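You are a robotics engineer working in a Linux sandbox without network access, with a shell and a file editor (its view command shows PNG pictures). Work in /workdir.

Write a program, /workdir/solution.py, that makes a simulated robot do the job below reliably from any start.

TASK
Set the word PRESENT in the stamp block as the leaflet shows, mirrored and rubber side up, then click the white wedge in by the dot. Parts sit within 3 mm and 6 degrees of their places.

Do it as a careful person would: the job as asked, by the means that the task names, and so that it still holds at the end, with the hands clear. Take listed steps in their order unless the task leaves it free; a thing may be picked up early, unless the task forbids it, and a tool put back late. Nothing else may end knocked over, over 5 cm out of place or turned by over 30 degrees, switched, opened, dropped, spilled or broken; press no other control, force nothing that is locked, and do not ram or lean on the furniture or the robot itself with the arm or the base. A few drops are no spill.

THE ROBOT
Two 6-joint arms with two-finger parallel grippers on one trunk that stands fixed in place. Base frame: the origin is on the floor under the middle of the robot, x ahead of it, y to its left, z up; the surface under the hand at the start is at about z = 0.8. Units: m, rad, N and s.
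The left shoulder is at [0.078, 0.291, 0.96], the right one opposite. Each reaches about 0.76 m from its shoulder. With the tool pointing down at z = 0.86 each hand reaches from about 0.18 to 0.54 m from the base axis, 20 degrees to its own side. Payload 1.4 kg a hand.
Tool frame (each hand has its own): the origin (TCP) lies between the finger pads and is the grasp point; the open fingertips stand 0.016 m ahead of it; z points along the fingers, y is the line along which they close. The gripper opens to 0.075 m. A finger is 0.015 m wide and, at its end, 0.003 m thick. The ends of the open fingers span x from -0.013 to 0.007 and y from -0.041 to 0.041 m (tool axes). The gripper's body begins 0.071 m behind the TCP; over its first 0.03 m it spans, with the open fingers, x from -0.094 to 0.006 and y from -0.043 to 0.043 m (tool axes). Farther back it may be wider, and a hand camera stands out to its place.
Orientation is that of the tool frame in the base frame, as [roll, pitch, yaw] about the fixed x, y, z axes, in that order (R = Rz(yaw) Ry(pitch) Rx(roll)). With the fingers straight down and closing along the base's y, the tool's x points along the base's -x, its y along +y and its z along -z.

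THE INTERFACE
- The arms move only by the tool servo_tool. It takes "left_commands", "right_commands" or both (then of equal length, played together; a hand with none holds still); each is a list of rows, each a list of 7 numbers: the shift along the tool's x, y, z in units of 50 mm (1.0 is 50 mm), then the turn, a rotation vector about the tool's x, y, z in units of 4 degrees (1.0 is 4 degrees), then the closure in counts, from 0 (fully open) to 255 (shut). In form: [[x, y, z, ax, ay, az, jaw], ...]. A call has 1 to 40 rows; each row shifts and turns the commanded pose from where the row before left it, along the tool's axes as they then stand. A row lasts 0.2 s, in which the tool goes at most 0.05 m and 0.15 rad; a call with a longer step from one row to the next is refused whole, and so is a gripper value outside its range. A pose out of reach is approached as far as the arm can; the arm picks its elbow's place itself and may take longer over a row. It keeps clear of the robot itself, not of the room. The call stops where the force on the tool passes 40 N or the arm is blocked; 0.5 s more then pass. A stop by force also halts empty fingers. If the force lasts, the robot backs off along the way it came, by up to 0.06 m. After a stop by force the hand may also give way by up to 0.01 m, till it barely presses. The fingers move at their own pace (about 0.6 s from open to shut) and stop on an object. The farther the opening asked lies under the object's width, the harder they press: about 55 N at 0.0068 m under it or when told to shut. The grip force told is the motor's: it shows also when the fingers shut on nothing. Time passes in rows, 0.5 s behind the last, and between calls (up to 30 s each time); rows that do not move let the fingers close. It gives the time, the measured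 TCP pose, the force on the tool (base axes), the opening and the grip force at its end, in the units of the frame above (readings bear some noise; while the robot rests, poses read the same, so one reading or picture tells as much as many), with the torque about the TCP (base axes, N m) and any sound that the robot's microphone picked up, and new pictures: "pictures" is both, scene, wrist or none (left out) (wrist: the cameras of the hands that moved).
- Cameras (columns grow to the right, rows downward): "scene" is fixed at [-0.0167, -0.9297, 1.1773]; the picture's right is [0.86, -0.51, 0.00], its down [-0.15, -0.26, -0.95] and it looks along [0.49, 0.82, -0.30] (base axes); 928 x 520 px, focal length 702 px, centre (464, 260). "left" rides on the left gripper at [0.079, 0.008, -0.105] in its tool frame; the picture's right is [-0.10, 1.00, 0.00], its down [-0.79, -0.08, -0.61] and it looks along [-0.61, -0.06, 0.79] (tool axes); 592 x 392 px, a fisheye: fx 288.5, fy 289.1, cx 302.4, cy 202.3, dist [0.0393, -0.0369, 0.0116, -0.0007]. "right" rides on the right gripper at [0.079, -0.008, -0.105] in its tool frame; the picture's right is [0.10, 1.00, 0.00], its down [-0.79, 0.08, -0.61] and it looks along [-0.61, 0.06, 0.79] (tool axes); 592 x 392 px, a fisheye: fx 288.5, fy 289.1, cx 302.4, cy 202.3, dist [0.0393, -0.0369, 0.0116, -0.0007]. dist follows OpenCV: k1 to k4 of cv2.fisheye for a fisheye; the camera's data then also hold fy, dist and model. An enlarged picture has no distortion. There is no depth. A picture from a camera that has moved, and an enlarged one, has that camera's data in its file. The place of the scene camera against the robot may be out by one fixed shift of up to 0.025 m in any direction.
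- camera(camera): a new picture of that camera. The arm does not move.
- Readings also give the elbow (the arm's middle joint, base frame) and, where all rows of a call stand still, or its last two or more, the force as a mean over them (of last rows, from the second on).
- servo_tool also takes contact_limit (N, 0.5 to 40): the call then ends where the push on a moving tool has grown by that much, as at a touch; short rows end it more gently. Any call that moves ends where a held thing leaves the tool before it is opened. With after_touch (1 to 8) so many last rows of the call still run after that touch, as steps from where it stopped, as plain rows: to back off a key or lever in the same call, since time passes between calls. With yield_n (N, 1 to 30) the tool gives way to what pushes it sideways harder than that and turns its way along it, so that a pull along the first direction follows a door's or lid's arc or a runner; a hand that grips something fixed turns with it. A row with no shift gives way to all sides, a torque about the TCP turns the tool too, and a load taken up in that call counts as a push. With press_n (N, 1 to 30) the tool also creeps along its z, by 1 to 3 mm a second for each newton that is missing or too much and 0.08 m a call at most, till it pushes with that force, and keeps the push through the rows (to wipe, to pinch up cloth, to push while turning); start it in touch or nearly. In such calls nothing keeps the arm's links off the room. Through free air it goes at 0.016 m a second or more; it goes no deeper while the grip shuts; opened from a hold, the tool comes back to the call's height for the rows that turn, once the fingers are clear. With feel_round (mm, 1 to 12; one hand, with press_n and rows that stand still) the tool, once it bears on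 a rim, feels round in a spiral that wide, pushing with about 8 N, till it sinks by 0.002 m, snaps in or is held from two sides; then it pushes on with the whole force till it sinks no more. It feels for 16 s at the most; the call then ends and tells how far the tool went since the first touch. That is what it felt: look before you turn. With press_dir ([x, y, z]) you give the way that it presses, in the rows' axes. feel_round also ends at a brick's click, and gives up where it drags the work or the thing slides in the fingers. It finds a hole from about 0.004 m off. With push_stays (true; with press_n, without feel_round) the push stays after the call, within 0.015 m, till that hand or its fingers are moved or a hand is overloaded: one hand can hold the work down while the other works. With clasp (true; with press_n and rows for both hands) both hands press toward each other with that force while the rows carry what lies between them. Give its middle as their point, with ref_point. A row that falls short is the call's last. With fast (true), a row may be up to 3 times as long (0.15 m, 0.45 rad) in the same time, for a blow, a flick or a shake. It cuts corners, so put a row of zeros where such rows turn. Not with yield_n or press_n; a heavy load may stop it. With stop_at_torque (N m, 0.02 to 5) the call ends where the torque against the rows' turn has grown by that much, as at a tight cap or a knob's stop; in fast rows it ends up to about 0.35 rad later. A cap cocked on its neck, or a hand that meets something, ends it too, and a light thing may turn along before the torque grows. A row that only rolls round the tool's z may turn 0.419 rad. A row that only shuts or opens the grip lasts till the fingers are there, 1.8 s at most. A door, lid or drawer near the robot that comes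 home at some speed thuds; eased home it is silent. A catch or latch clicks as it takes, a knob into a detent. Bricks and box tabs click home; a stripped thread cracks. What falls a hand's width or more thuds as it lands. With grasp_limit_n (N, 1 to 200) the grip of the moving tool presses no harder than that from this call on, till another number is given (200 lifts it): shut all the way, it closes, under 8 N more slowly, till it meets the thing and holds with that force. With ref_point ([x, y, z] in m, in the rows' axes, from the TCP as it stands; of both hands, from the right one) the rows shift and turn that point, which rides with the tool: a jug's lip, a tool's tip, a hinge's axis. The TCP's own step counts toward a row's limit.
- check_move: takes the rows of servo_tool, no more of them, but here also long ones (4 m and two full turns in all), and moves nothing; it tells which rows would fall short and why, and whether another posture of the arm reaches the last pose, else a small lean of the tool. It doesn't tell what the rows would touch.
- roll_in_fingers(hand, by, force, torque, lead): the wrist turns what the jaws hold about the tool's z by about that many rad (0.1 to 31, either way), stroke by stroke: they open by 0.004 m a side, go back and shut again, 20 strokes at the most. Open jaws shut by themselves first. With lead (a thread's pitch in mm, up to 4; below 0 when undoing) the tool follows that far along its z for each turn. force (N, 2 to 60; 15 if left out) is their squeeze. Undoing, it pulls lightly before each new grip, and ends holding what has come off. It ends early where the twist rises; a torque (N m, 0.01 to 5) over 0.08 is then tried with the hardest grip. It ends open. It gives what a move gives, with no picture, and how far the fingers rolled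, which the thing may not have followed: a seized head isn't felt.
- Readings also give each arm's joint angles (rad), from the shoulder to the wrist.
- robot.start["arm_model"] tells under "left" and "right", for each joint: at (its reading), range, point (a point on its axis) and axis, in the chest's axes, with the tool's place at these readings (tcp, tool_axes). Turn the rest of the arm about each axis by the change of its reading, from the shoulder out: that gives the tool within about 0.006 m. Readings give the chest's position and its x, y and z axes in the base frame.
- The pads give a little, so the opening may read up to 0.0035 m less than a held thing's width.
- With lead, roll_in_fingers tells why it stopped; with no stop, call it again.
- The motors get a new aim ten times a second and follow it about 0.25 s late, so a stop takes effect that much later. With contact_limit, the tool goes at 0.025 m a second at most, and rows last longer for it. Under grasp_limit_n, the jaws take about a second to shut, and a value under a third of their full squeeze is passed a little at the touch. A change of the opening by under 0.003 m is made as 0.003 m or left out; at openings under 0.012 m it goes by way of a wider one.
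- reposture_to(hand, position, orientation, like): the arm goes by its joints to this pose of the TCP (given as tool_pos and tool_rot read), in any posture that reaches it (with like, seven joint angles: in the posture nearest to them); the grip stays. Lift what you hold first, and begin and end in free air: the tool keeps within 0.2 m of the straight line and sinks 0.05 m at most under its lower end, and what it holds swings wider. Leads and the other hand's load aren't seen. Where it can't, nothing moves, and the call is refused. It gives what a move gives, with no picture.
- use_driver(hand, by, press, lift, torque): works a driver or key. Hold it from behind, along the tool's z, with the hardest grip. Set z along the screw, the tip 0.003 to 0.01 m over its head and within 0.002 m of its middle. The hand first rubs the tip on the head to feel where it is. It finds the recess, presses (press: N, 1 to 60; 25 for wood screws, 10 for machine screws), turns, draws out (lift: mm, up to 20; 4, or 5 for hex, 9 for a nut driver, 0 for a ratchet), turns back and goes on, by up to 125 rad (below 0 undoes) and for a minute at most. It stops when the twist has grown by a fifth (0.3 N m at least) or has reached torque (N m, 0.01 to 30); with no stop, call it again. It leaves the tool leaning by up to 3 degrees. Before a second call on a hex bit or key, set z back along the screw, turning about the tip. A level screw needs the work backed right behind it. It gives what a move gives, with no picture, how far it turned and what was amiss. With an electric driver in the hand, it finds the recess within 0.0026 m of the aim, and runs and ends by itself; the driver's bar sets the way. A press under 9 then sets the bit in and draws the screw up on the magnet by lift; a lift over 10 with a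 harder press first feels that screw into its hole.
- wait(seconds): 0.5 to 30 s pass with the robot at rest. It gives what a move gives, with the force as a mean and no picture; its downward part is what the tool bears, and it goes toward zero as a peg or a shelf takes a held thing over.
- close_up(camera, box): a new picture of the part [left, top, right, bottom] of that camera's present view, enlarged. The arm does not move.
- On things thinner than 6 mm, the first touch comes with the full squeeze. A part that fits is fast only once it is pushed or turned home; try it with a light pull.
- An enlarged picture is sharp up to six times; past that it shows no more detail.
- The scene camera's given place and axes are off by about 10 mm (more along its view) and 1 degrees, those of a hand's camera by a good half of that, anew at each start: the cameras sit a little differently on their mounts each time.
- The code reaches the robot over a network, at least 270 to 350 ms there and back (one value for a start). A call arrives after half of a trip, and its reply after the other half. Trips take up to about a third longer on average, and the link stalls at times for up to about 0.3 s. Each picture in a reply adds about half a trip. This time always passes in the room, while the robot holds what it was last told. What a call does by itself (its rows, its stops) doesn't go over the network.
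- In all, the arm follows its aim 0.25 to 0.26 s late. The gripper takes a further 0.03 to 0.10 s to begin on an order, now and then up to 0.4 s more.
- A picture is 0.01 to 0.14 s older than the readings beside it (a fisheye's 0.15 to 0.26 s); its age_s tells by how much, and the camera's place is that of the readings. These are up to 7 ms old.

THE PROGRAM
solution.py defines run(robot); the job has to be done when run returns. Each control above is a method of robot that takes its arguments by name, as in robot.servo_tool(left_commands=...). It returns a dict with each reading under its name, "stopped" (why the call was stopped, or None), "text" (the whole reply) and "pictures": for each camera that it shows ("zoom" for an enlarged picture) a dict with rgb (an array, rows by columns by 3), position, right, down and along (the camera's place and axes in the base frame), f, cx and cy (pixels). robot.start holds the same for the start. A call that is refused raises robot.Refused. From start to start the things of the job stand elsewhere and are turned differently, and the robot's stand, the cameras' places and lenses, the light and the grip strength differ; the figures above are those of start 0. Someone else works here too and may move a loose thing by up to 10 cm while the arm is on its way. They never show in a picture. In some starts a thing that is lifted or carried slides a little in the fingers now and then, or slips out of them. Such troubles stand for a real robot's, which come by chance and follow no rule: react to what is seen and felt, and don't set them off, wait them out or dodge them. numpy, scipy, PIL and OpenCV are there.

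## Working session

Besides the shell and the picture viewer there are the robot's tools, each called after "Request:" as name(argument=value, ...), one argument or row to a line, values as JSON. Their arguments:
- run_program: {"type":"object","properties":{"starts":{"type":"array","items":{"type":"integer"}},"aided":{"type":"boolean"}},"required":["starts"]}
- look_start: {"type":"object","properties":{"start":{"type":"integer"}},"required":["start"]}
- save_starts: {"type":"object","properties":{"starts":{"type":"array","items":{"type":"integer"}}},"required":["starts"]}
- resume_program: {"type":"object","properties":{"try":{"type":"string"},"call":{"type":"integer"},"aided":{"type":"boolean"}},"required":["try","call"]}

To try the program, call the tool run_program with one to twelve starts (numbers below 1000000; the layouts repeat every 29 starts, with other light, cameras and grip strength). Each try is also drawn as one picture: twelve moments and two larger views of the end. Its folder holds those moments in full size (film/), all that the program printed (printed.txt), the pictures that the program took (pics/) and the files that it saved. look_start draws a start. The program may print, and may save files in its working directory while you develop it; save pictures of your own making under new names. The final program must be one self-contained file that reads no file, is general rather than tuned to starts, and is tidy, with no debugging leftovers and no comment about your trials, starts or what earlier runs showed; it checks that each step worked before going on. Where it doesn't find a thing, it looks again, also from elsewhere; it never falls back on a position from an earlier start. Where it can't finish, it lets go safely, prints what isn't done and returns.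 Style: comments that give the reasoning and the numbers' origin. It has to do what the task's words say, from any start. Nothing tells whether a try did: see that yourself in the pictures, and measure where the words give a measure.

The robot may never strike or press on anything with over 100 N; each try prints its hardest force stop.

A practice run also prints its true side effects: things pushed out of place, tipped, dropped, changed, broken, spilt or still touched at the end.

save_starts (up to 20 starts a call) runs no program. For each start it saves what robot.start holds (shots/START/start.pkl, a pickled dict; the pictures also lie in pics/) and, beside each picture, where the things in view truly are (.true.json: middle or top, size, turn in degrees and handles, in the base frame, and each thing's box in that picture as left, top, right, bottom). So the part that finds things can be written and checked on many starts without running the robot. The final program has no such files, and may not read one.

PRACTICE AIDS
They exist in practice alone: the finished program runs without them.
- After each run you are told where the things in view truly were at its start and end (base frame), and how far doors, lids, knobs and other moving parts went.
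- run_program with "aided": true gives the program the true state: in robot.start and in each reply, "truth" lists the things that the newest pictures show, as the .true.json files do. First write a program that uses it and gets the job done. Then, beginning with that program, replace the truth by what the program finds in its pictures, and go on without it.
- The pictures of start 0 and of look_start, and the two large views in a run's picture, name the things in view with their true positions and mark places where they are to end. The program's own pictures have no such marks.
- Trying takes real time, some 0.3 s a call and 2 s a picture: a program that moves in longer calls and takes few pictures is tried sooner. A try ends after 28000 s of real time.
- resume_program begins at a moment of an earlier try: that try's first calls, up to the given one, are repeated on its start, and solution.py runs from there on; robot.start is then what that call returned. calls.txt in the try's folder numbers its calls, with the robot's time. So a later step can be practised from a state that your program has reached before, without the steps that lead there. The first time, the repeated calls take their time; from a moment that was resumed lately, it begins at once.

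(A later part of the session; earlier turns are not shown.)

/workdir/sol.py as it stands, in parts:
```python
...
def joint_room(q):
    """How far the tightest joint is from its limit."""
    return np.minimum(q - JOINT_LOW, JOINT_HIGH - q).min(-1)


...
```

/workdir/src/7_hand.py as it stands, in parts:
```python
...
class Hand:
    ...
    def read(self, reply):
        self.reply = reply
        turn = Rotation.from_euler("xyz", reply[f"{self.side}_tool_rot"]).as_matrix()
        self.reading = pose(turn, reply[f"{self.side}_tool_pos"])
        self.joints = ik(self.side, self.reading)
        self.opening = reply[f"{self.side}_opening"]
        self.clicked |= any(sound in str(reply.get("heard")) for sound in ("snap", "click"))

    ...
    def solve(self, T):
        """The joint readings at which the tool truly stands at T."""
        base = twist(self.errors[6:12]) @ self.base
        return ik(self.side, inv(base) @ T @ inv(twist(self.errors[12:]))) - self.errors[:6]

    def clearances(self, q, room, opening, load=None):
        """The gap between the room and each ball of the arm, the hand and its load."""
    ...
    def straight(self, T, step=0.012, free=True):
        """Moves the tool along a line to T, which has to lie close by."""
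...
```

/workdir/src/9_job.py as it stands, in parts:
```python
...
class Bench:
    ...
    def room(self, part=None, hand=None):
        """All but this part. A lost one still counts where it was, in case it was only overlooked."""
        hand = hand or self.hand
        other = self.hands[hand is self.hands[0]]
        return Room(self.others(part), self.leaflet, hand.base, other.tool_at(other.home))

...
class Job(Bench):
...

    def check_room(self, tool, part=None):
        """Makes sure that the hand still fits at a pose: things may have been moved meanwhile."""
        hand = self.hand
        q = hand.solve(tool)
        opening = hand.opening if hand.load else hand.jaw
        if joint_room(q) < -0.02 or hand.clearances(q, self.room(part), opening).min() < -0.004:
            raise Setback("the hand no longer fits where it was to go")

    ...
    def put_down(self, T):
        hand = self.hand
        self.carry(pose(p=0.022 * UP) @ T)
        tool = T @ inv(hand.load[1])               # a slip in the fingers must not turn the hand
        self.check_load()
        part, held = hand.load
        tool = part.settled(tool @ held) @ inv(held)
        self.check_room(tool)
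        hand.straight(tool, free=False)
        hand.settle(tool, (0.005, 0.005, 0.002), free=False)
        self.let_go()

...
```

```bash
cd /workdir && cat src/6_room.py src/8_plan.py
```

```text
# ---------------------------------------------------------------------------------------------
# What the arms must keep clear of
# ---------------------------------------------------------------------------------------------

TIP = grid((0.006, -0.0065), (0, 0.003), [0.016])  # a fingertip's corners; y from its inner face


def hand_balls(opening):
    """Balls (x, y, z, radius) in the tool frame that stand for the gripper and its camera. Away
    from the fingertips the radius includes room for a degree or two of error."""
    balls = []
    # Sections of a finger: z, rear x, thickness, radius.
    for z, back, thick, radius in ((0.016, -0.0065, 0.003, 0), (0.008, -0.012, 0.0045, 0), (0, -0.018, 0.006, 0),
                                   (-0.012, -0.027, 0.008, 0.001), (-0.026, -0.041, 0.013, 0.002),
                                   (-0.04, -0.057, 0.019, 0.003), (-0.051, -0.09, 0.022, 0.003)):
        xs = np.linspace(back, 0.006, 2 + int((0.006 - back) / 0.016))
        for s in (1, -1):
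            balls += [(x, s * (opening / 2 + thick), z, radius) for x in xs]
            balls += [(x, s * opening / 2, z, radius) for x in (xs[0], xs[-1])]
    balls += [(*p, 0.005) for p in grid(np.linspace(-0.092, 0.004, 5), (-0.045, -0.022, 0, 0.022, 0.045), [-0.068])]
    balls += [(*p, 0.008) for p in grid((-0.09, -0.044, 0.002), (-0.042, 0.042), [-0.09])]
    balls += [(x, y, z, 0.005) for x, z in ((0.099, -0.114), (0.082, -0.13), (0.086, -0.1)) for y in (-0.017, 0.017)]
    balls += [(x, 0, -0.116, 0.012) for x in (0.015, 0.04, 0.065)]
    balls += [(-0.044, 0, z, 0.038) for z in (-0.11, -0.14, -0.17)]
    return np.array(balls)


# Balls on the forearm and on the wrist's first link, by their place in the chain of links().
ARM_BALLS = {2: np.array([(x, 0, 0.06, 0.045) for x in (0.05, 0.1, 0.15, 0.2, 0.245)]),
             3: np.array([(0.035, 0, 0.04, 0.04), (0.074, 0, 0.06, 0.043), (0.074, 0, 0.0, 0.035)])}


def sheet_corners(leaflet):
    """The leaflet's sheet, taken as 14 mm thick so that it cannot slip between the hand's balls."""
    corners = grid((-0.006, 0.008), (-LEAFLET_HALF - 0.003, LEAFLET_HALF + 0.003), (0, LEAFLET_LENGTH))
    return apply(leaflet @ pose(rot(1, rad(30)), (LEAFLET_FOOT, 0, 0)), corners)


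class Room:
    """The surroundings as convex solids."""

    def __init__(self, parts, leaflet, base, parked):
        """parts: those that stand in the way; base: the robot's; parked: the other hand's tool pose."""
        things = [grid((BOARD_MID - BOARD_X, BOARD_MID + BOARD_X), (-BOARD_Y, BOARD_Y), (-0.1, BOARD_Z)),
                  grid((-BLOCK_X, BLOCK_X), (-BLOCK_Y, BLOCK_Y), (-0.1, 0)),
                  # The painter's things behind the board: pens and a lid close by, then a jar, then bottles.
                  grid((0.145, 0.5), (-0.6, 0.6), (-0.1, TABLE_Z + 0.02)),
                  grid((0.086, 0.5), (0.165, 0.26), (-0.1, TABLE_Z + 0.016)),
                  grid((0.135, 0.5), (0.08, 0.2), (-0.1, TABLE_Z + 0.09)),
                  grid((0.24, 0.5), (-0.6, 0.6), (-0.1, 0.25)),
                  apply(base, grid((0, 0.17), (-0.46, 0.46), (0.8, 0.9))),       # the beam that bears the arms
                  apply(parked, grid((-0.11, 0.11), (-0.07, 0.07), (-0.3, 0.03)))]
        things += [grid((-CLEAT_X, CLEAT_X), (s * SLOT_Y, s * CLEAT_Y), (-0.1, CLEAT_Z)) for s in (1, -1)]
        # A stamp's rubber is narrower than its body, so its box ends at the plate.
        things += [apply(part.pose, grid((-1, 1), (-1, 1), (-1, 0.9)) * part.half) for part in parts]
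        # The stand: its sheet, its foot plate, and the space between its two props.
        things += [sheet_corners(leaflet),
                   apply(leaflet, grid((LEAFLET_FOOT, -LEAFLET_FOOT), (-LEAFLET_HALF, LEAFLET_HALF), (-0.1, 0.003))),
                   apply(leaflet, [(x, y, z) for x, z in ((-0.099, 0), (0.03, 0.22), (0.099, 0)) for y in (-0.135, 0.135)])]
        self.sheet = solid(sheet_corners(leaflet))
        self.things = [(corners.min(0) - 0.07, corners.max(0) + 0.07, solid(corners).astype(np.float32))
                       for corners in things]

    def gaps(self, points):
        """The distance of each point from the nearest solid, up to 7 cm."""
        flat = points.reshape(-1, 3).astype(np.float32)
        x, y, z = np.ascontiguousarray(flat.T)
        gaps = np.minimum(z - TABLE_Z, 0.07)
        for low, high, planes in self.things:
            near = np.flatnonzero((x > low[0]) & (x < high[0]) & (y > low[1]) & (y < high[1]) & (z < high[2]))
            beyond = planes[:, :3] @ flat[near].T + planes[:, 3:]
            gaps[near] = np.minimum(gaps[near], norm(beyond.clip(0), axis=0) + beyond.max(0).clip(None, 0))
        return gaps.reshape(points.shape[:-1])
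# ---------------------------------------------------------------------------------------------
# Planning grasps
# ---------------------------------------------------------------------------------------------

GRASP_STEP = rad(5)
SPARE_OPENING = 0.016                              # 8 mm beside each finger on the way down
INSERT_DEPTH = 0.007                               # deep enough for the slot to guide a part that is let go
INSERT_GAP = 0.007                                 # to its neighbour: along the slot, pictures may be 3 mm out
# Turns about the closing line, in grasp steps, from which a part let go still falls onto the face
# that was meant, and their costs. Even the wedge on its narrow foot tips over only at 20 degrees.
ASKEW = [(0, 0.0), (1, 0.3), (-1, 0.3), (2, 0.9), (-2, 0.9)]


class Grasps:
    """All the tool's orientations in a part's frame: the line that it closes along, which way
    round, and its turn about that line. Lines 0 to 2 are the part's axes; further ones serve to
    fetch it by its edges from where no hand can stand square to it."""

    def __init__(self, part, oblique):
        turns, widths = [], []
        for line in [*np.eye(3), *oblique]:
            z = unit(np.cross(line, np.eye(3)[np.abs(line).argmin()]))
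            about = Rotation.from_rotvec(np.outer(np.arange(72) * GRASP_STEP, line)).as_matrix()
            turns += [about @ np.c_[np.cross(y, z), y, z] for y in (line, -line)]
            widths.append(np.ptp(part.skin @ line))
        self.turns, self.widths = np.vstack(turns), np.array(widths)
        self.lines = np.repeat(np.arange(len(widths)), 144)


def tilt_of(R):
    """How far the fingers lean toward the camera's side, in degrees."""
    return np.degrees(np.arctan2(-R[..., 2, 0], -R[..., 2, 2]))


def usable(R):
    """Whether the tool may stand so by the table: beyond -40 degrees its heel touches, beyond 55
    its camera. Its fingers must also close about level."""
    return (np.abs(tilt_of(R) - 7.5) < 48) & (np.abs(R[..., 2, 1]) < 0.45)


def overhang(part, T, tool):
    """How far the fingers stand out past a part in the slot toward its neighbour, counting them
    as high as that one's body reaches."""
    edges = apply(tool, np.vstack([segment((0.006, 0, 0.0165), (0.007, 0, -0.012), 0.001),
                                   segment((-0.006, 0, 0.0165), (-0.027, 0, -0.012), 0.001)])[:, :3])
    return np.where(edges[..., 2] < 0.013, edges[..., 1], -1).max(-1) - apply(T, part.skin)[..., 1].max(-1)


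def grasp_pose(part, T, turn, width, start=None):
    """The tool's pose, turned as given in the part's frame, that takes a part at T by its top
    11 mm or so; and how far the fingertips then reach below that top. The pads start over the
    part's middle, or at start (part's frame), and are drawn up from there."""
    heights = apply(T, part.skin)[..., 2]
    top, bottom = heights.max(-1), heights.min(-1)
    tips = np.vstack([(TIP + [0, y, 0]) * [1, s, 1] for s in (1, -1) for y in (width / 2, (width + SPARE_OPENING) / 2)])
    tool = T @ pose(turn, turn @ [0.002, 0, -0.01] if start is None else start)
    corners = apply(tool, tips)
    under = np.max([ground(corners + offset) for offset in grid((-0.002, 0.002), (-0.002, 0.002), [0])], 0)
    wanted = bottom + np.clip(top - bottom - 0.011, 0, 0.012)
    # The tips stay 3.5 mm off the ground, or just 2 where a part stands out little from the slot.
    under += np.clip(top[..., None] - under - 0.007, 0.002, 0.0035)
    rise = np.maximum(wanted - corners[..., 2].min(-1), (under - corners[..., 2]).max(-1)).clip(0)
    upward = UP - tool[..., :3, 1] * tool[..., 2:3, 1]             # within the plane between the fingers
    tool[..., :3, 3] += upward * (rise / upward[..., 2])[..., None]
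    # In the slot they keep to the part's free side: its neighbour is as wide, and would catch them.
    across = (ground(T[..., :3, 3]) == SLOT_Z) & (np.abs(tool[..., 0, 1]) > 0.9)
    if across.any():
        tool[..., 1, 3] -= across * np.clip(overhang(part, T, tool) + 0.001, 0, 0.005)
    return tool, top - corners[..., 2].min(-1) - rise


def grasp_costs(hand, part, grasps, poses, room):
    """The cost of each grasp for a part at each of the poses."""
    R = poses[:, None, :3, :3] @ grasps.turns
    costs = np.full(R.shape[:2], np.inf)
    for line, width in enumerate(grasps.widths):
        which, grasp = np.nonzero(usable(R) & (grasps.lines == line))
        if len(which):
            tools, depth = grasp_pose(part, poses[which], grasps.turns[grasp], width)
            blind = hidden((tools @ hand.mount)[:, :3, 3], poses[which, :3, 3], [room.sheet], 0.004)
            costs[which, grasp] = (hand.strain(tools, room, width + SPARE_OPENING) + 1.5 * blind
                                   + np.where(depth > 0.0035, 2.5 * ramp(depth, 0.01, 0.0035) ** 2, np.inf)
                                   + 0.3 * ramp(np.abs(tilt_of(tools[:, :3, :3])), 15, 50) ** 2
                                   + 4 * np.abs(tools[:, 2, 1]) + 0.5 * (line == 2) + 1.5 * (line > 2))
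    return costs


def slot_poses(part, y):
    """The part's poses in the slot: letter upright as seen from the robot, and for a part that is
    alike either way also half turned."""
    yaws = rad([-90, 90][:1 + part.symmetric])
    return pose(rot(2, yaws), (0, y, part.half[2] - INSERT_DEPTH))


def insertion_strain(hand, part, goal, tools, room):
    """The camera must see the slot from above, so leaning toward it costs; as does each millimetre
    by which the fingers would meet the row before the part does."""
    return (hand.strain(tools, room, 2 * PART_Y + SPARE_OPENING, 0.035) + 3.5 * ramp(tilt_of(tools[:, :3, :3]), 15, 50)
            + 600 * overhang(part, goal, tools).clip(0))


def free_places(room, count=7):
    """Well-spread places on the board with the most room round them."""
    points = grid(np.arange(-0.11, 0.051, 0.01), np.arange(-0.2, 0.201, 0.01), [BOARD_Z])
    ring = np.vstack([[0, 0, 0]] + [rot(2, np.arange(12) * np.pi / 6) @ [r, 0, 0] for r in (0.012, 0.026, 0.04, 0.055)])
    blocked = room.gaps(points[:, None] + ring + 0.006 * UP) < 0.004
    radius = np.where(blocked, norm(ring, axis=1), 0.07).min(1) + 0.01 * (1 - blocked.mean(1))
    places = []
    while len(places) < count and radius.max() > 0.025:
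        places.append(points[radius.argmax()])
        radius[norm(points - places[-1], axis=1) < 0.055] = 0
    return np.array(places).reshape(-1, 3)


def repeats(tried, hand, turns, angle=22):
    """How many of the failed tries each of these orientations of a hand would about repeat."""
    cosines = [(np.einsum("gij,ij->g", turns, R) - 1) / 2 for other, R in tried if other is hand]
    return sum((cosine > np.cos(rad(angle)) for cosine in cosines), np.zeros(len(turns)))


class Plan:
    """The cheapest chain of grasps that takes a part from where it lies into the slot, by way of
    set-downs on free places of the board where one grasp does not do."""

    def __init__(self, hands, part, y, rooms):
        self.part, self.goals = part, slot_poses(part, y)
        level = rot(2, rad(np.arange(0, 180, 15)))[..., 0] @ part.pose[:3, :3]
        level = level[np.abs(level).max(1) < 0.98]
        costs = [grasp_costs(hand, part, Grasps(part, level), part.pose[None], room) for hand, room in zip(hands, rooms)]
        costs = np.reshape(costs, (len(hands), -1, 144)).min((0, 2))[3:]
        grasps = Grasps(part, level[np.argsort(costs)[:4]])
        faces = [np.eye(3)]
        if part.pose[2, 2] < 0.8:                  # it needs turning over, maybe in two goes
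            faces += [rot(1, np.pi / 2), rot(1, -np.pi / 2)] + [rot(0, np.pi / 2), rot(0, -np.pi / 2)] * bool(part.colour)
        if part.pose[2, 2] < -0.5:
            faces.append(rot(0, np.pi))
        turns = (rot(2, rad(np.arange(0, 360, 30)))[:, None] @ faces).reshape(-1, 3, 3)
        self.stops = part.settled(pose(turns, free_places(rooms[0])[:, None]).reshape(-1, 4, 4))

        take, put, insert = [], [], []
        for hand, room in zip(hands, rooms):
            costs = grasp_costs(hand, part, grasps, np.concatenate([self.stops, part.pose[None]]), room)
            take.append(costs)
            by_turn = costs[:-1].reshape(len(self.stops), -1, 72)
            put.append(np.min([np.roll(by_turn, k, 2) + extra for k, extra in ASKEW], 0).reshape(costs[:-1].shape))
            insert.append(np.full((len(self.goals), len(grasps.turns)), np.inf))
            ok = usable(grasps.turns) & (grasps.lines == 1)
            for goal, costs in zip(self.goals, insert[-1]):
                costs[ok] = insertion_strain(hand, part, goal, grasp_pose(part, goal, grasps.turns[ok], 2 * PART_Y)[0], room)
        take, put, by_goal = np.hstack(take), np.hstack(put), np.hstack(insert)
        insert = by_goal.min(0)

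        # Each grasp costs 2. onward: the cost of going on with a grasp once the part is held in it.
        onward = insert
        for _ in range(4):
            self.remaining = 2 + (take[:-1] + onward).min(1)
            onward = np.minimum(insert, (put + self.remaining[:, None]).min(0))
        total = take[-1] + onward

        turns = part.pose[:3, :3] @ grasps.turns
        total += 1.5 * np.concatenate([repeats(part.tried, hand, turns) for hand in hands])
        for _ in range(20):                        # the cheapest grasp to which a way leads
            best = total.argmin()
            if not np.isfinite(total[best]):
                break
            which, grasp = divmod(best, len(grasps.turns))
            self.hand, self.turn, self.square = hands[which], grasps.turns[grasp], grasps.lines[grasp] < 3
            self.width = grasps.widths[grasps.lines[grasp]]
            # The fingers must also sit right on the part for the way that it will stand next.
            after = (self.goals[by_goal[:, best].argmin()] if onward[best] == insert[best]
                     else self.stops[(put[:, best] + self.remaining).argmin()])
            self.start = (inv(after) @ grasp_pose(part, after, self.turn, self.width)[0])[:3, 3]
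            hand, opening = self.hand, self.width + SPARE_OPENING
            self.approach = hand.way_out(self.tool(), 0.03, rooms[which], opening)
            if hand.route(hand.solve(pose(p=self.approach) @ self.tool()), rooms[which], opening, 0.006):
                log("plan", part.name, "%.2f" % total[best], hand.side, self.turn[:, 1], "tilt %.0f" % tilt_of(self.tool()[:3, :3]), self.approach * 1e3)
                return
            total[np.concatenate([repeats([(hand, turns[grasp])], other, turns, 12) for other in hands]) > 0] = np.inf
        raise Setback(f"no grasp reaches the {part.name}")

    def tool(self):
        """The tool's pose for the first grasp, from the part's latest pose."""
        return grasp_pose(self.part, self.part.pose, self.turn, self.width, self.start)[0]

    def destination(self, held, room):
        """For the part as it truly sits in the hand: the cost of going on, whether that is straight
        into the slot, and the pose to bring it to."""
        across = abs(held[1, 1]) > 0.97            # held by the faces that meet the slot's walls
        direct = insertion_strain(self.hand, self.part, self.goals, self.goals @ inv(held), room) if across else [np.inf]
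        # The next grasp would not come out just as planned either, so this one is let off a little.
        options = [(np.min(direct) - 1, True, self.goals[np.argmin(direct)])]
        for k, extra in ASKEW:
            turned = inv(held)[:3, :3] @ rot(1, k * GRASP_STEP) @ held[:3, :3]
            poses = self.part.settled(self.stops @ pose(turned))
            tools = poses @ inv(held)
            ok = np.flatnonzero(usable(tools[:, :3, :3]) & np.isfinite(self.remaining))
            if len(ok):
                costs = self.hand.strain(tools[ok], room, self.width + 0.012) + extra + self.remaining[ok]
                options.append((costs.min(), False, poses[ok[costs.argmin()]]))
        return min(options, key=lambda option: option[0])
```

```bash
cd /workdir && cat src/0_head.py src/1_arm.py src/2_things.py
```

```text
"""Set PRESENT in the stamp block, mirrored and rubber side up, and click the wedge in.

The arms' readings are off by millimetres and degrees, so all fine work is judged in the hand
cameras. Each picture is fitted to the block and its board, which tells where that hand truly is.
Parts are found by colour and outline. A part that lies on its side, or that no hand can bring to
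the slot the right way round, is first set down elsewhere on the board and taken anew.

Unless a comment says otherwise, places are in metres in the block's frame: origin in the middle
of its top, x away from the robot, y along the slot away from the dot, z up. A pose is a 4 x 4
matrix, and most helpers also take stacks of them.
"""
from functools import cached_property
from itertools import product

import cv2
import numpy as np
from scipy import sparse
from scipy.spatial import ConvexHull
from scipy.spatial.transform import Rotation

rad = np.radians
norm = np.linalg.norm
UP = np.array([0.0, 0.0, 1.0])


# ---------------------------------------------------------------------------------------------
# Geometry
# ---------------------------------------------------------------------------------------------

def rot(axis, angle):
    """Rotation about the x, y or z axis (0, 1, 2)."""
    angle = np.asarray(angle, float)
    i, j = (axis + 1) % 3, (axis + 2) % 3
    R = np.zeros(angle.shape + (3, 3))
    R[..., axis, axis] = 1
    R[..., i, i] = R[..., j, j] = np.cos(angle)
    R[..., j, i], R[..., i, j] = np.sin(angle), -np.sin(angle)
    return R


def pose(R=np.eye(3), p=(0, 0, 0)):
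    R, p = np.asarray(R, float), np.asarray(p, float)
    T = np.zeros(np.broadcast_shapes(R.shape[:-2], p.shape[:-1]) + (4, 4))
    T[..., :3, :3], T[..., :3, 3], T[..., 3, 3] = R, p, 1
    return T


def inv(T):
    R = np.swapaxes(T[..., :3, :3], -1, -2)
    return pose(R, -(R @ T[..., :3, 3:])[..., 0])


def apply(T, points):
    return np.asarray(points) @ np.swapaxes(T[..., :3, :3], -1, -2) + T[..., None, :3, 3]


def twist(v):
    """The pose of a shift and a rotation vector, given as six numbers."""
    v = np.array(v, float)
    return pose(Rotation.from_rotvec(v[..., 3:]).as_matrix(), v[..., :3])


def untwist(T):
    return np.concatenate([T[..., :3, 3], Rotation.from_matrix(T[..., :3, :3]).as_rotvec()], -1)


def unit(v):
    return v / (norm(v, axis=-1, keepdims=True) + 1e-12)


def ramp(value, low, high):
    """0 at low, 1 at high."""
    return np.clip((value - low) / (high - low), 0, 1)


def grid(xs, ys, zs):
    return np.stack(np.meshgrid(xs, ys, zs, indexing="ij"), -1).reshape(-1, 3).astype(float)


def rectangle(half_x, half_y, z, x=0.0):
    """Corners of a level rectangle, anticlockwise from above."""
    return np.array([[x + a * half_x, b * half_y, z] for a, b in ((-1, -1), (1, -1), (1, 1), (-1, 1))])


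def segment(a, b, step):
    """Evenly spaced points on an edge, each with the edge's direction: rows of six numbers."""
    a, b = np.asarray(a, float), np.asarray(b, float)
    n = max(1, round(norm(b - a) / step))
    return np.hstack([a + (np.arange(n)[:, None] + 0.5) / n * (b - a), np.tile(unit(b - a), (n, 1))])


def outline(corners, step):
    return np.vstack([segment(a, b, step) for a, b in zip(corners, np.roll(corners, -1, 0))])


def solid(corners):
    """The planes (outward normal, offset) that bound the convex hull of the corners."""
    planes = ConvexHull(corners).equations
    return planes[np.unique(planes.round(5) + 0.0, axis=0, return_index=True)[1]]


def hidden(eye, points, solids, skin=-2e-4):
    """Which points the solids, thickened by skin, hide from the eye (or each from its own eye)."""
    result = np.zeros(len(points), bool)
    for planes in solids:
        a = eye @ planes[:, :3].T + planes[:, 3] - skin
        b = points @ planes[:, :3].T + planes[:, 3] - skin
        t = a / np.where(np.abs(a - b) < 1e-12, -1e-12, a - b)
        result |= np.where(a > b, t, 0).max(1) < np.where(a > b, 1, t).min(1).clip(None, 1)
    return result


def carried(T, solids):
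    return [planes @ inv(T) for planes in solids]
# ---------------------------------------------------------------------------------------------
# The arm's kinematics (base frame), from robot.start["arm_model"]
# ---------------------------------------------------------------------------------------------

SIDES = {"left": 1, "right": -1}
# Joints: base, shoulder, elbow, wrist pitch, wrist yaw, roll. The elbow is kept 0.4 rad short of
# straight, where small shifts of the tool would need large turns.
JOINT_LOW = np.array([-2.583, -1.536, 0.4, -1.536, -1.536, -2.059])
JOINT_HIGH = np.array([2.583, 2.059, 3.054, 1.536, 1.536, 2.059])
SHOULDER, UPPER_ARM, FOREARM, WRIST = 0.02, 0.264, (0.245, 0.06), 0.074
FLANGE_TO_TCP = np.array([0.0439, 0, 0.1663])
FORWARD = rot(1, np.pi / 2)
DOWN = rot(1, np.pi)


def arm_base(side):
    return np.array([0.06, 0.3 * SIDES[side], 0.96])


def links(side, q):
    """The poses behind each of the six joints, and last that of the tool."""
    q = np.asarray(q, float)
    steps = [pose(rot(2, q[..., 0]), arm_base(side)),
             pose(rot(1, q[..., 1]), (SHOULDER, 0, 0)),
             pose(rot(1, q[..., 2] - np.pi / 2), (0, 0, UPPER_ARM)),
             pose(rot(1, q[..., 3]), (FOREARM[0], 0, FOREARM[1])),
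             pose(rot(2, q[..., 4]), (WRIST, 0, 0)),
             pose(FORWARD @ rot(2, q[..., 5])),
             pose(p=FLANGE_TO_TCP)]
    chain = steps[:1]
    for step in steps[1:]:
        chain.append(chain[-1] @ step)
    return chain


def fk(side, q):
    return links(side, q)[-1]


def ik(side, T):
    """Joint angles for a tool pose, elbow up. Out of reach, the elbow lies beyond its range."""
    R = T[..., :3, :3]
    wrist = T[..., :3, 3] - R @ FLANGE_TO_TCP - arm_base(side)
    base = np.arctan2(wrist[..., 1], wrist[..., 0])
    along = (rot(2, -base) @ R)[..., 2]
    yaw = np.arcsin(np.clip(along[..., 1], -1, 1))
    pitch = np.arctan2(-along[..., 2], along[..., 0])
    out = np.hypot(wrist[..., 0], wrist[..., 1]) - SHOULDER - WRIST * np.cos(pitch)
    high = wrist[..., 2] + WRIST * np.sin(pitch)
    span = np.hypot(out, high)
    cosine = (UPPER_ARM ** 2 + span ** 2 - np.hypot(*FOREARM) ** 2) / (2 * UPPER_ARM * span)
    upper = np.arctan2(high, out) + np.arccos(np.clip(cosine, -1, 1))
    fore = (np.arctan2(FOREARM[1], FOREARM[0])
            - np.arctan2(high - UPPER_ARM * np.sin(upper), out - UPPER_ARM * np.cos(upper)))
    rest = np.swapaxes(rot(2, base) @ rot(1, pitch) @ rot(2, yaw) @ FORWARD, -1, -2) @ R
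    return np.stack([base, np.pi / 2 - upper, np.where(np.abs(cosine) < 1, fore + upper, 0),
                     pitch - fore, yaw, np.arctan2(rest[..., 1, 0], rest[..., 0, 0])], -1)


def joint_room(q):
    """How far the tightest joint is from its limit."""
    return np.minimum(q - JOINT_LOW, JOINT_HIGH - q).min(-1)


def attitude(yaw, tilt):
    """Fingers down, turned by yaw and leaning by tilt toward the camera's side (degrees)."""
    return rot(2, rad(yaw)) @ rot(1, -rad(tilt)) @ DOWN


def nominal_mount(side):
    """The hand camera in the tool frame, as the robot's description gives it."""
    s = SIDES[side]
    right, along = np.array([-0.0976 * s, 0.9952, 0]), np.array([-0.6092, -0.0597 * s, 0.7908])
    R = Rotation.from_matrix(np.c_[right, np.cross(along, right), along]).as_matrix()
    return pose(R, (0.0792, 0.0078 * s, -0.1047))
# ---------------------------------------------------------------------------------------------
# The things, as measured in close-ups
# ---------------------------------------------------------------------------------------------

BLOCK_X, BLOCK_Y = 0.025, 0.0875                  # half sizes
SLOT_X, SLOT_Y, SLOT_Z = 0.0116, 0.0686, -0.009   # half sizes, and the floor
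BOARD_MID, BOARD_X, BOARD_Y, BOARD_Z = -0.03, 0.105, 0.23, -0.024
TABLE_Z = -0.033
DOT_Y, DOT_RADIUS = -0.078, 0.0052
CLEAT_X, CLEAT_Y, CLEAT_Z = 0.033, 0.096, -0.016  # the cleats round the block's corners
PART_Y = 0.011                                    # every part is 22 mm across the slot

# Colour as hue (degrees) and saturation in the plane of View.chroma.
COLOURS = {"orange": (62, 1.36), "blue": (250, 0.82), "red": (31, 1.17), "green": (137, 0.74),
           "yellow": (80, 1.42), "teal": (202, 0.69), "pink": (11, 0.69), "purple": (316, 0.51)}
BOARD_CHROMA = np.array([0.095, 0.247])

# The rubber letters seen from above, hence mirrored: loops of x, y in tenths of a millimetre.
GLYPHS = {
    "T": ["-67,85 67,85 67,55 17,55 17,-85 -17,-85 -17,55 -67,55"],
    "N": ["-84,85 -48,85 -48,-25 54,85 84,85 84,-85 48,-85 48,25 -54,-85 -84,-85"],
    "E": ["-56,85 59,85 59,-85 -59,-85 -59,-55 18,-55 18,-15 -54,-15 -54,15 18,15 18,55 -56,55"],
    "S": ["-9,86 -32,80 -46,71 -46,34 -21,50 -6,55 12,51 17,41 10,29 -26,7 -45,-10 -54,-38 -48,-59 "
          "-34,-75 -18,-83 4,-86 30,-80 52,-66 52,-24 31,-43 8,-54 -10,-51 -17,-38 -10,-25 28,-1 "
          "45,14 54,40 50,58 34,76 16,83"],
    "R": ["72,85 4,85 -13,78 -26,67 -35,51 -36,26 -31,11 -14,-6 -74,-85 -30,-85 6,-34 20,-21 36,-19 "
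          "36,-85 72,-85", "36,53 36,16 20,16 6,22 1,34 5,46 18,53"],
    "P": ["62,85 -8,85 -27,82 -43,75 -55,63 -63,45 -62,17 -54,2 -41,-9 -22,-15 24,-18 24,-85 62,-85",
          "22,52 22,16 -7,16 -17,20 -23,33 -18,47 -4,52"],
    "L": ["14,85 47,85 47,-85 -48,-85 -48,-53 14,-53"],
    "A": ["-10,85 10,85 78,-85 46,-85 27,-41 -27,-41 -46,-85 -78,-85", "0,32 13,-6 -13,-6"],
}

# The leaflet's order, from the slot's far end to the dot: letter, colour, width.
WORD = [("T", "orange", 0.018), ("N", "blue", 0.021), ("E", "red", 0.016), ("S", "green", 0.015),
        ("E", "red", 0.016), ("R", "yellow", 0.019), ("P", "teal", 0.017), ("wedge", None, 0.014)]
SPARES = [("L", "pink", 0.014), ("A", "purple", 0.020)]


def ground(points):
    """Height of the table, the board, the cleats or the block under the points."""
    x, y = np.abs(points[..., 0]), np.abs(points[..., 1])
    z = np.where((np.abs(points[..., 0] - BOARD_MID) < BOARD_X) & (y < BOARD_Y), BOARD_Z, TABLE_Z)
    z = np.where((x < CLEAT_X) & (y < CLEAT_Y) & (y > SLOT_Y) & (x > 0.008), CLEAT_Z, z)
    z = np.where((x < BLOCK_X) & (y < BLOCK_Y), 0.0, z)
    # The slot counts as a little larger, or a part seen slightly off in it would be put on its rim.
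    return np.where((x < SLOT_X + 0.0012) & (y < SLOT_Y + 0.002), SLOT_Z, z)


class Fixture:
    """The edges of the block and its board, against which every picture is placed."""

    def __init__(self):
        turn = np.arange(16) * np.pi / 8
        dot = np.c_[DOT_RADIUS * np.cos(turn), DOT_Y + DOT_RADIUS * np.sin(turn), np.full(16, 0.0008)]
        groups = {"rim": outline(rectangle(BLOCK_X, BLOCK_Y, 0), 0.003),
                  "foot": outline(rectangle(BLOCK_X, BLOCK_Y, BOARD_Z + 0.001), 0.004),
                  "slot": outline(rectangle(SLOT_X, SLOT_Y, 0), 0.003),
                  "floor": outline(rectangle(SLOT_X, SLOT_Y, SLOT_Z), 0.005),
                  "dot": outline(dot, 0.01),
                  "board": outline(rectangle(BOARD_X, BOARD_Y, BOARD_Z, BOARD_MID), 0.008),
                  "board foot": outline(rectangle(BOARD_X, BOARD_Y, TABLE_Z + 0.0018, BOARD_MID), 0.012)}
        self.edges = np.vstack(list(groups.values()))
        self.names = np.concatenate([[name] * len(edges) for name, edges in groups.items()])
        self.short = np.abs(self.edges[:, 3]) > 0.5             # those across the slot
        self.solids = [solid(grid((BOARD_MID - BOARD_X, BOARD_MID + BOARD_X), (-BOARD_Y, BOARD_Y),
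                                  (TABLE_Z, BOARD_Z)))]
        for s in (1, -1):
            self.solids += [solid(grid((s * SLOT_X, s * BLOCK_X), (-BLOCK_Y, BLOCK_Y), (BOARD_Z, 0))),
                            solid(grid((-BLOCK_X, BLOCK_X), (s * SLOT_Y, s * BLOCK_Y), (BOARD_Z, 0)))]
            self.solids += [solid(grid((s * 0.008, s * CLEAT_X), (t * SLOT_Y, t * CLEAT_Y), (BOARD_Z, CLEAT_Z)))
                            for t in (1, -1)]


FIXTURE = Fixture()
BODY, OUTSIDE, PLATE, RUBBER = range(4)           # what a spot of a picture may show
CORNER, PLATE_FOOT, LETTER_FOOT, LETTER_TOP = range(4)             # kinds of edges
BODY_TOP, PLATE_TOP = 0.0088, 0.0105              # of a stamp, from its middle


class Part:
    """A stamp or the wedge. Its frame: x along its width, y up the letter, z to the rubber side."""

    def __init__(self, name, colour, width):
        self.name, self.colour = name, colour
        self.pose = None                          # where it was last seen; None once it is lifted
        self.lost = True                          # it is neither there nor in a hand
        self.detail = 0                           # pixels to the millimetre in the picture that gave the pose
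        self.seated = False
        self.tried = []                           # hands and tool orientations that failed to take it
        self.symmetric = name in ("N", "wedge")   # alike after a half turn about z
        a, b = width / 2, PART_Y
        if colour:    # a body with a chamfered foot, then a pale plate, then the rubber letter
            c, top, taper, inset = 0.012, BODY_TOP, 0.0012, 0.0012
        else:         # the wedge tapers on all sides toward its foot
            c, top, taper, inset = 0.010, 0.010, 0.004, 0.0025
        self.half = np.array([a, b, c])
        rings = [rectangle(a - inset, b - inset, -c), rectangle(a, b, taper - c), rectangle(a, b, top)]
        plate = [rectangle(a - 0.001, b - 0.001, z) for z in (BODY_TOP, PLATE_TOP)] * bool(colour)
        self.pieces = [solid(np.vstack(piece)) for piece in (rings, plate) if piece]
        self.solid = solid(np.vstack(rings + plate))
        loops = [np.array([pair.split(",") for pair in loop.split()], np.float32) * 1e-4
                 for loop in GLYPHS.get(name, [])]

        # Points on its edges, each with its kind and the normals of the two faces that meet there.
        edges = [outline(ring, 0.002) for ring in rings]
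        edges += [segment(p, q, 0.002) for low, high in zip(rings, rings[1:]) for p, q in zip(low, high)]
        edges, body = np.vstack(edges), self.pieces[0]
        self.skin = np.vstack([edges[:, :3], rectangle(a * 0.6, b * 0.7, c)])
        groups = [(edges, CORNER, body[np.argsort(-(edges[:, :3] @ body[:, :3].T + body[:, 3]))[:, :2], :3])]
        raised = [(ring, PLATE_FOOT) for ring in plate[:1]]
        for k, loop in enumerate(loops):          # anticlockwise, but a hole clockwise
            loop = loop if (cv2.contourArea(loop * 1e3, True) > 0) == (k == 0) else loop[::-1]
            raised += [(np.c_[loop, np.full(len(loop), z)], kind) for z, kind in ((PLATE_TOP, LETTER_FOOT), (c, LETTER_TOP))]
        for ring, kind in raised:
            edges = outline(ring, 0.002)
            groups.append((edges, kind, np.stack(np.broadcast_arrays(np.cross(edges[:, 3:], UP), UP), 1)))
        self.edges = np.vstack([edges for edges, _, _ in groups])
        self.kinds = np.concatenate([[kind] * len(edges) for edges, kind, _ in groups])
        self.faces = np.vstack([faces for _, _, faces in groups])

        # Spots on its faces: place, normal and what they show.
        spread = np.linspace(-0.75, 0.75, 4)
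        heights = (top + taper - c) / 2 + spread * (top - taper + c) / 2
        spots = [(grid(spread * (a - inset), spread * (b - inset), [-c]), -UP, BODY)]
        for s in (1, -1):
            spots += [(grid([s * a], spread * b, heights), (s, 0, 0), BODY),
                      (grid(spread * a, [s * b], heights), (0, s, 0), BODY)]
            if colour:
                spots += [(grid([s * (a - 0.001)], spread * b, [0.0098]), (s, 0, 0), PLATE),
                          (grid(spread * a, [s * (b - 0.001)], [0.0098]), (0, s, 0), PLATE)]
        if not colour:
            spots.append((grid(spread * a, spread * b, [top]), UP, BODY))
        if loops:
            points = grid(np.linspace(0.0018 - a, a - 0.0018, 9), np.linspace(0.0018 - b, b - 0.0018, 12), [0])
            inside = np.array([[cv2.pointPolygonTest(loop * 1e3, (x * 1e3, y * 1e3), True) for loop in loops]
                               for x, y, _ in points])             # in mm
            inside = (inside * ([1] + [-1] * (len(loops) - 1))).min(1)
            spots += [(points[inside > 0.3] + c * UP, UP, RUBBER), (points[inside < -0.5] + 0.011 * UP, UP, PLATE)]
        self.spots = np.vstack([points for points, _, _ in spots])
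        self.normals = np.vstack([np.tile(normal, (len(points), 1)) for points, normal, _ in spots])
        self.shows = np.concatenate([[shows] * len(points) for points, _, shows in spots])

    def settled(self, T):
        """The pose raised or lowered until the part rests on what is under it."""
        points = apply(T, self.skin * 0.999)
        T = T.copy()
        T[..., 2, 3] += (ground(points) - points[..., 2]).max(-1)
        return T


def finger_solids(opening):
    """The gripper as far as it shows in its own camera (tool frame)."""
    # Sections of a finger: z, front x, back x, thickness.
    sections = [(0.016, 0.006, -0.006, 0.003), (-0.012, 0.007, -0.027, 0.008), (-0.062, 0.008, -0.07, 0.027)]
    solids = [solid(grid((-0.094, 0.008), (-0.06, 0.06), (-0.1, -0.058)))]
    for s, pair in product((1, -1), zip(sections, sections[1:])):
        solids.append(solid([[x, s * y, z] for z, front, back, thick in pair for x in (front, back)
                             for y in (opening / 2, opening / 2 + thick)]))
    return solids
```

```bash
cd /workdir && python3 - <<'E'
import re
p='src/9_job.py'
s=open(p).read()
s=s.replace('''    def check_room(self, tool, part=None):
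        """Makes sure that the hand still fits at a pose: things may have been moved meanwhile."""
        hand = self.hand
        q = hand.solve(tool)
        opening = hand.opening if hand.load else hand.jaw
        if joint_room(q) < -0.02 or hand.clearances(q, self.room(part), opening).min() < -0.004:''','''    def check_room(self, tool, part=None, load=None):
        """Makes sure that the hand still fits at a pose: things may have been moved meanwhile."""
        hand = self.hand
        q = hand.solve(tool)
        opening = hand.opening if hand.load else hand.jaw
        if joint_room(q) < -0.02 or hand.clearances(q, self.room(part), opening, load).min() < -0.004:''')
s=s.replace('''        self.check_room(tool)
        hand.straight(tool, free=False)''','''        self.check_room(tool, load=hand.load)
        hand.straight(tool, free=False)''')
open(p,'w').write(s)
E
cat build.py; cat devlog.py; cat src/3_view.py
```

```text
import glob,sys,re
s='\n\n'.join(open(f).read().rstrip('\n')+'\n' for f in sorted(glob.glob('/workdir/src/*.py')))
open('/workdir/sol.py','w').write(s+'\nfrom devlog import log,describe,show\n')
def strip(s):
    out=[];depth=0
    for l in s.split('\n'):
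        if depth or l.lstrip().startswith('log('):
            depth+=l.count('(')-l.count(')'); continue
        out.append(l)
    return '\n'.join(out)
if 'final' in sys.argv: open('/workdir/solution.py','w').write(strip(s))
if 'dev' in sys.argv:
    open('/workdir/solution.py','w').write(s+"\nimport sys\nsys.path.insert(0,'/workdir')\nfrom devlog import log,describe,show\nimport rec,devlog\ndevlog.S=globals()\nrun=rec.wrap(run)\n")
import numpy as np,cv2,os,rec
np.set_printoptions(precision=3,suppress=True,linewidth=200)
S=None; N=[0]; QUIET=[False]; DIR=['dbg']
def sol():
    if S: return S
    import sol; return vars(sol)
def log(*a):
    if not QUIET[0]: print('[%d %.0f]'%(rec.NOW[0],rec.NOW[1]),*a)
    if S and a[0] in('SETBACK','RECOVER','inspect','destination','press','check','load'):
        import sys,pickle; J=sys._getframe(1).f_locals['self']
        hs=[{k:v for k,v in vars(h).items() if k not in('robot','load','reply')} for h in J.hands]
        d=dict(hands=hs,load=[h.load and (J.parts.index(h.load[0]),h.load[1]) for h in J.hands],cur=J.hands.index(J.hand),leaflet=J.leaflet,
               parts=[{k:getattr(p,k) for k in('pose','lost','detail','seated')} for p in J.parts],true=dict(rec.TRUE),n=rec.NOW[0],kind=a[0])
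        os.makedirs(DIR[0],exist_ok=True)
        with open(DIR[0]+'/states.pkl','ab') as f: pickle.dump(d,f)
def describe(T,part=None):
    yaw,tilt=np.degrees(np.arctan2(T[1,0],T[0,0])),np.degrees(np.arccos(T[2,2].clip(-1,1)))
    s='(%.1f %.1f %.1f) yaw %.0f tilt %.0f'%(*(T[:3,3]*1e3),yaw,tilt)
    if part is not None and rec.TRUE.get('B') is not None:
        B,by=rec.TRUE['B']; a=np.radians(-90-by); R=np.array([[np.cos(a),-np.sin(a),0],[np.sin(a),np.cos(a),0],[0,0,1]])
        tt=[(R@(np.array(t['centre'])-B),t) for t in rec.TRUE['all'] if t['name'].startswith(part.colour+' letter' if part.colour else 'locking')]
        if tt:
            c,t=min(tt,key=lambda p:np.linalg.norm(p[0]-T[:3,3])); s+=' ERR %s dyaw %.0f ttilt %d'%(((T[:3,3]-c)*1e3).round(1),(yaw-t['yaw']-np.degrees(a)+180)%360-180,t['tilt'])
    return s
def show(V,part,T,size=.028,px=280):
    if QUIET[0]: return ''
    s=sol(); c=V.pixels(T[None,:3,3])[0]; r=V.scale(T[:3,3])*size*1e3; k=px/2/r
    im=cv2.warpAffine(V.rgb,np.array([[k,0,px/2-k*c[0]],[0,k,px/2-k*c[1]]]),(px,px),flags=cv2.INTER_CUBIC).clip(0,255).astype(np.uint8)[:,:,::-1].copy()
    for u in V.pixels(s['apply'](T,part.edges[s['shown_edges'](V,part,T,[])[0],:3])): cv2.circle(im,tuple(int(a*16) for a in (u-c)*k+px/2),16,(255,0,255),-1,cv2.LINE_AA,4)
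    F=s['FIXTURE']; P=F.edges[np.isin(F.names,('slot','rim')),:3]
    for u in V.pixels(P[V.sees(P,F.solids)]): cv2.circle(im,tuple(int(a*16) for a in np.clip((u-c)*k+px/2,-99,999)),14,(0,255,0),-1,cv2.LINE_AA,4)
    os.makedirs(DIR[0],exist_ok=True)
    import sys,pickle; fr=sys._getframe(1); J=fr.f_locals.get('self')
    with open(DIR[0]+'/cases.pkl','ab') as f: pickle.dump(dict(n=rec.NOW[0],kind=fr.f_code.co_name,name=part.name,colour=part.colour,T=T,pose=V.pose,fingers=V.fingers,board=V.board_colour,tool=J.hand.tool,side=J.hand.side,held=J.hand.load and J.hand.load[1],prior=part.pose,solids=J.solids(part),base=J.hand.base),f)
    cv2.imwrite('%s/%04d.jpg'%(DIR[0],rec.NOW[0]),im); return ''
# ---------------------------------------------------------------------------------------------
# Pictures
# ---------------------------------------------------------------------------------------------

NUDGES = twist(np.eye(6) * 1e-5)


def sample(image, pixels):
    """The image between its pixels, at places given in an array of any shape."""
    flat = np.asarray(pixels, np.float32).reshape(-1, 2)
    sheet = np.resize(flat, (len(flat) // 1024 + 1, 1024, 2))      # remap wants a 2-D table
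    values = cv2.remap(image, sheet, None, cv2.INTER_LINEAR, borderMode=cv2.BORDER_REPLICATE)
    channels = image.shape[2:]
    return values.reshape((-1,) + channels)[:len(flat)].reshape(pixels.shape[:-1] + channels)


def blur(image, sigma):
    return cv2.GaussianBlur(image, (0, 0), sigma)


class View:
    """A picture of a hand camera, with the camera's pose and the fingers that stand in it."""

    def __init__(self, picture, camera_pose, fingers):
        self.rgb = picture["rgb"].astype(np.float32)
        self.focal = np.array([picture["f"], picture.get("fy", picture["f"])])
        self.centre = np.array([picture["cx"], picture["cy"]])
        self.dist = picture["dist"] if picture.get("model") == "fisheye" else None
        self.pose = camera_pose
        self.fingers = fingers                    # solids in the camera's frame
        self.placed = False                       # whether the block and board in it bear that pose out
        self.board_colour = np.array([160.0, 145.0, 118.0])        # until balance() has measured it

    @property
    def eye(self):
        return self.pose[:3, 3]

    @cached_property
    def tone(self):
        """The root of the brightness, in which the grain is about as strong in shade as in light."""
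        return np.sqrt(blur(self.rgb, max(0.6, self.focal[0] / 1100)) + 4)

    @cached_property
    def grain(self):
        """The steepness of the tone where the picture shows no edge."""
        return np.median(norm(self.tone[2::3, ::3] - self.tone[:-2:3, ::3], axis=-1)) / 2 + 0.004

    def bend(self, angle):
        """The distance from the picture's centre, in focal lengths, of a ray at this angle."""
        if self.dist is None:
            return np.tan(np.minimum(angle, 1.5))
        return angle * (1 + angle ** 2 * np.polyval(self.dist[::-1], angle ** 2))

    def pixels(self, points):
        local = (points - self.eye) @ self.pose[:3, :3]
        off_axis = np.hypot(local[..., :1], local[..., 1:2]) + 1e-12
        return local[..., :2] / off_axis * self.bend(np.arctan2(off_axis, local[..., 2:])) * self.focal + self.centre

    def sees(self, points, solids=()):
        """Which points lie in the picture, behind neither the fingers nor the given solids."""
        pixels = self.pixels(points)
        ok = ((pixels > 4) & (pixels < np.array(self.rgb.shape[1::-1]) - 5)).all(-1)
        if self.dist is not None:
            ok &= norm(pixels - self.centre, axis=-1) < 296         # the fisheye's corners are black
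        ok &= ~hidden(self.eye, points, carried(self.pose, self.fingers), skin=0.002)
        return ok & ~hidden(self.eye, points, solids)

    def scale(self, point):
        """Pixels to the millimetre at that point."""
        return self.focal[0] / norm(point - self.eye) / 1000

    def balance(self):
        """Measures the board's colour, against which all others are judged."""
        points = grid(np.linspace(-0.13, 0.07, 21), np.linspace(-0.22, 0.22, 45), [BOARD_Z])
        points = points[self.sees(points, FIXTURE.solids)]
        if len(points) > 20:
            self.board_colour = np.median(sample(self.rgb, self.pixels(points)), 0)

    def chroma(self, rgb):
        """Log ratios red/green and yellow/blue, zero on grey, and log brightness against the board."""
        logs = np.log((rgb + 6) / (self.board_colour + 6))
        return logs @ np.array([[1, 0.5], [-1, 0.5], [0, -1]]) + BOARD_CHROMA, logs.mean(-1)

    def likeness(self, rgb, colour):
        """How far each pixel looks like a part's body, like anything else, like plate, like rubber."""
        chroma, brightness = self.chroma(rgb)
        saturation = norm(chroma, axis=-1)
        if colour is None:
            # The wedge is paler than the board, though its shaded sides take on the board's tint.
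            body = np.maximum(ramp(saturation, 0.22, 0.14), ramp(saturation, 0.45, 0.35) * ramp(brightness, -0.15, -0.3))
            body *= ramp(brightness, -1.3, -0.9)
        else:
            hue, full = COLOURS[colour]
            along = chroma @ [np.cos(rad(hue)), np.sin(rad(hue))]
            across = np.abs(chroma @ [-np.sin(rad(hue)), np.cos(rad(hue))])
            body = ramp(along / full, 0.4, 0.65) * ramp(across, 0.26, 0.14)
        dull = ramp(saturation, 0.6, 0.4)
        return np.stack([body, 1 - body, dull * ramp(brightness, -0.9, -0.4), dull * ramp(brightness, -0.5, -0.9)])

    def edge_normals(self, T, edges):
        """Where the edges of a thing at pose T show, and the picture's direction across them."""
        pixels = self.pixels(apply(T, edges[:, :3]))
        along = unit(self.pixels(apply(T, edges[:, :3] + 1e-4 * edges[:, 3:])) - pixels)
        return pixels, along[:, ::-1] * [1, -1]

    def edge_slopes(self, T, edges, pixels, normals):
        """How those edges move across themselves as the thing shifts and turns in its own frame."""
        return np.einsum("kij,ij->ik", self.pixels(apply(T @ NUDGES, edges[:, :3])) - pixels, normals) * 1e5


def profiles(image, pixels, normals, offsets, length=1.5):
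    """The image along each normal, averaged over a short piece of the edge."""
    along = normals[:, ::-1] * [1, -1]
    places = pixels[:, None] + normals[:, None] * offsets[:, None]
    return np.mean([sample(image, places + along[:, None] * t) for t in np.linspace(-length, length, 5)], 0)


def nearest_peak(response, offsets, spread):
    """Place and height of each row's strongest peak, near ones being preferred."""
    rows = np.arange(len(response))
    before, middle, after = response[:, :-2], response[:, 1:-1], response[:, 2:]
    peaks = np.where((middle >= before) & (middle >= after), middle, 0)
    k = (peaks * np.exp(-0.5 * (offsets[1:-1] / spread) ** 2)).argmax(1)
    a, b, c = before[rows, k], middle[rows, k], after[rows, k]
    between = np.clip(0.5 * (a - c) / np.minimum(a - 2 * b + c, -1e-9), -0.5, 0.5)
    return offsets[k + 1] + between * (offsets[1] - offsets[0]), peaks[rows, k]


def find_edges(view, pixels, normals, reach, length=1.5):
    """The offset (pixels) and steepness (tone to the pixel) of the edge within reach of each place."""
    step = max(0.5, reach / 12)
    offsets = np.arange(-np.ceil(reach / step) - 2, np.ceil(reach / step) + 3) * step
    tones = profiles(view.tone, pixels, normals, offsets, length)
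    return nearest_peak(norm(tones[:, 2:] - tones[:, :-2], axis=-1) / (2 * step), offsets[1:-1], 0.7 * reach)


def robust_step(slopes, offsets, weights, scale, prior, pull):
    """Least squares that drop offsets far beyond scale; prior (information) draws the step to pull."""
    step = np.zeros(len(prior))
    for slack in (4, 2, 1, 1, 1):
        w = weights / (1 + ((offsets - slopes @ step) / (scale * slack)) ** 2) ** 2 / scale ** 2
        information = slopes.T @ (slopes * w[:, None]) + prior
        step = np.linalg.solve(information, slopes.T @ (w * offsets) + prior @ pull)
    return step, information


def firmness(spread, axes=np.eye(3)):
    """The information of a shift and a turn that are known to these spreads along the given axes."""
    both = np.kron(np.eye(2), axes)
    return both @ np.diag(1 / np.asarray(spread) ** 2) @ both.T
```

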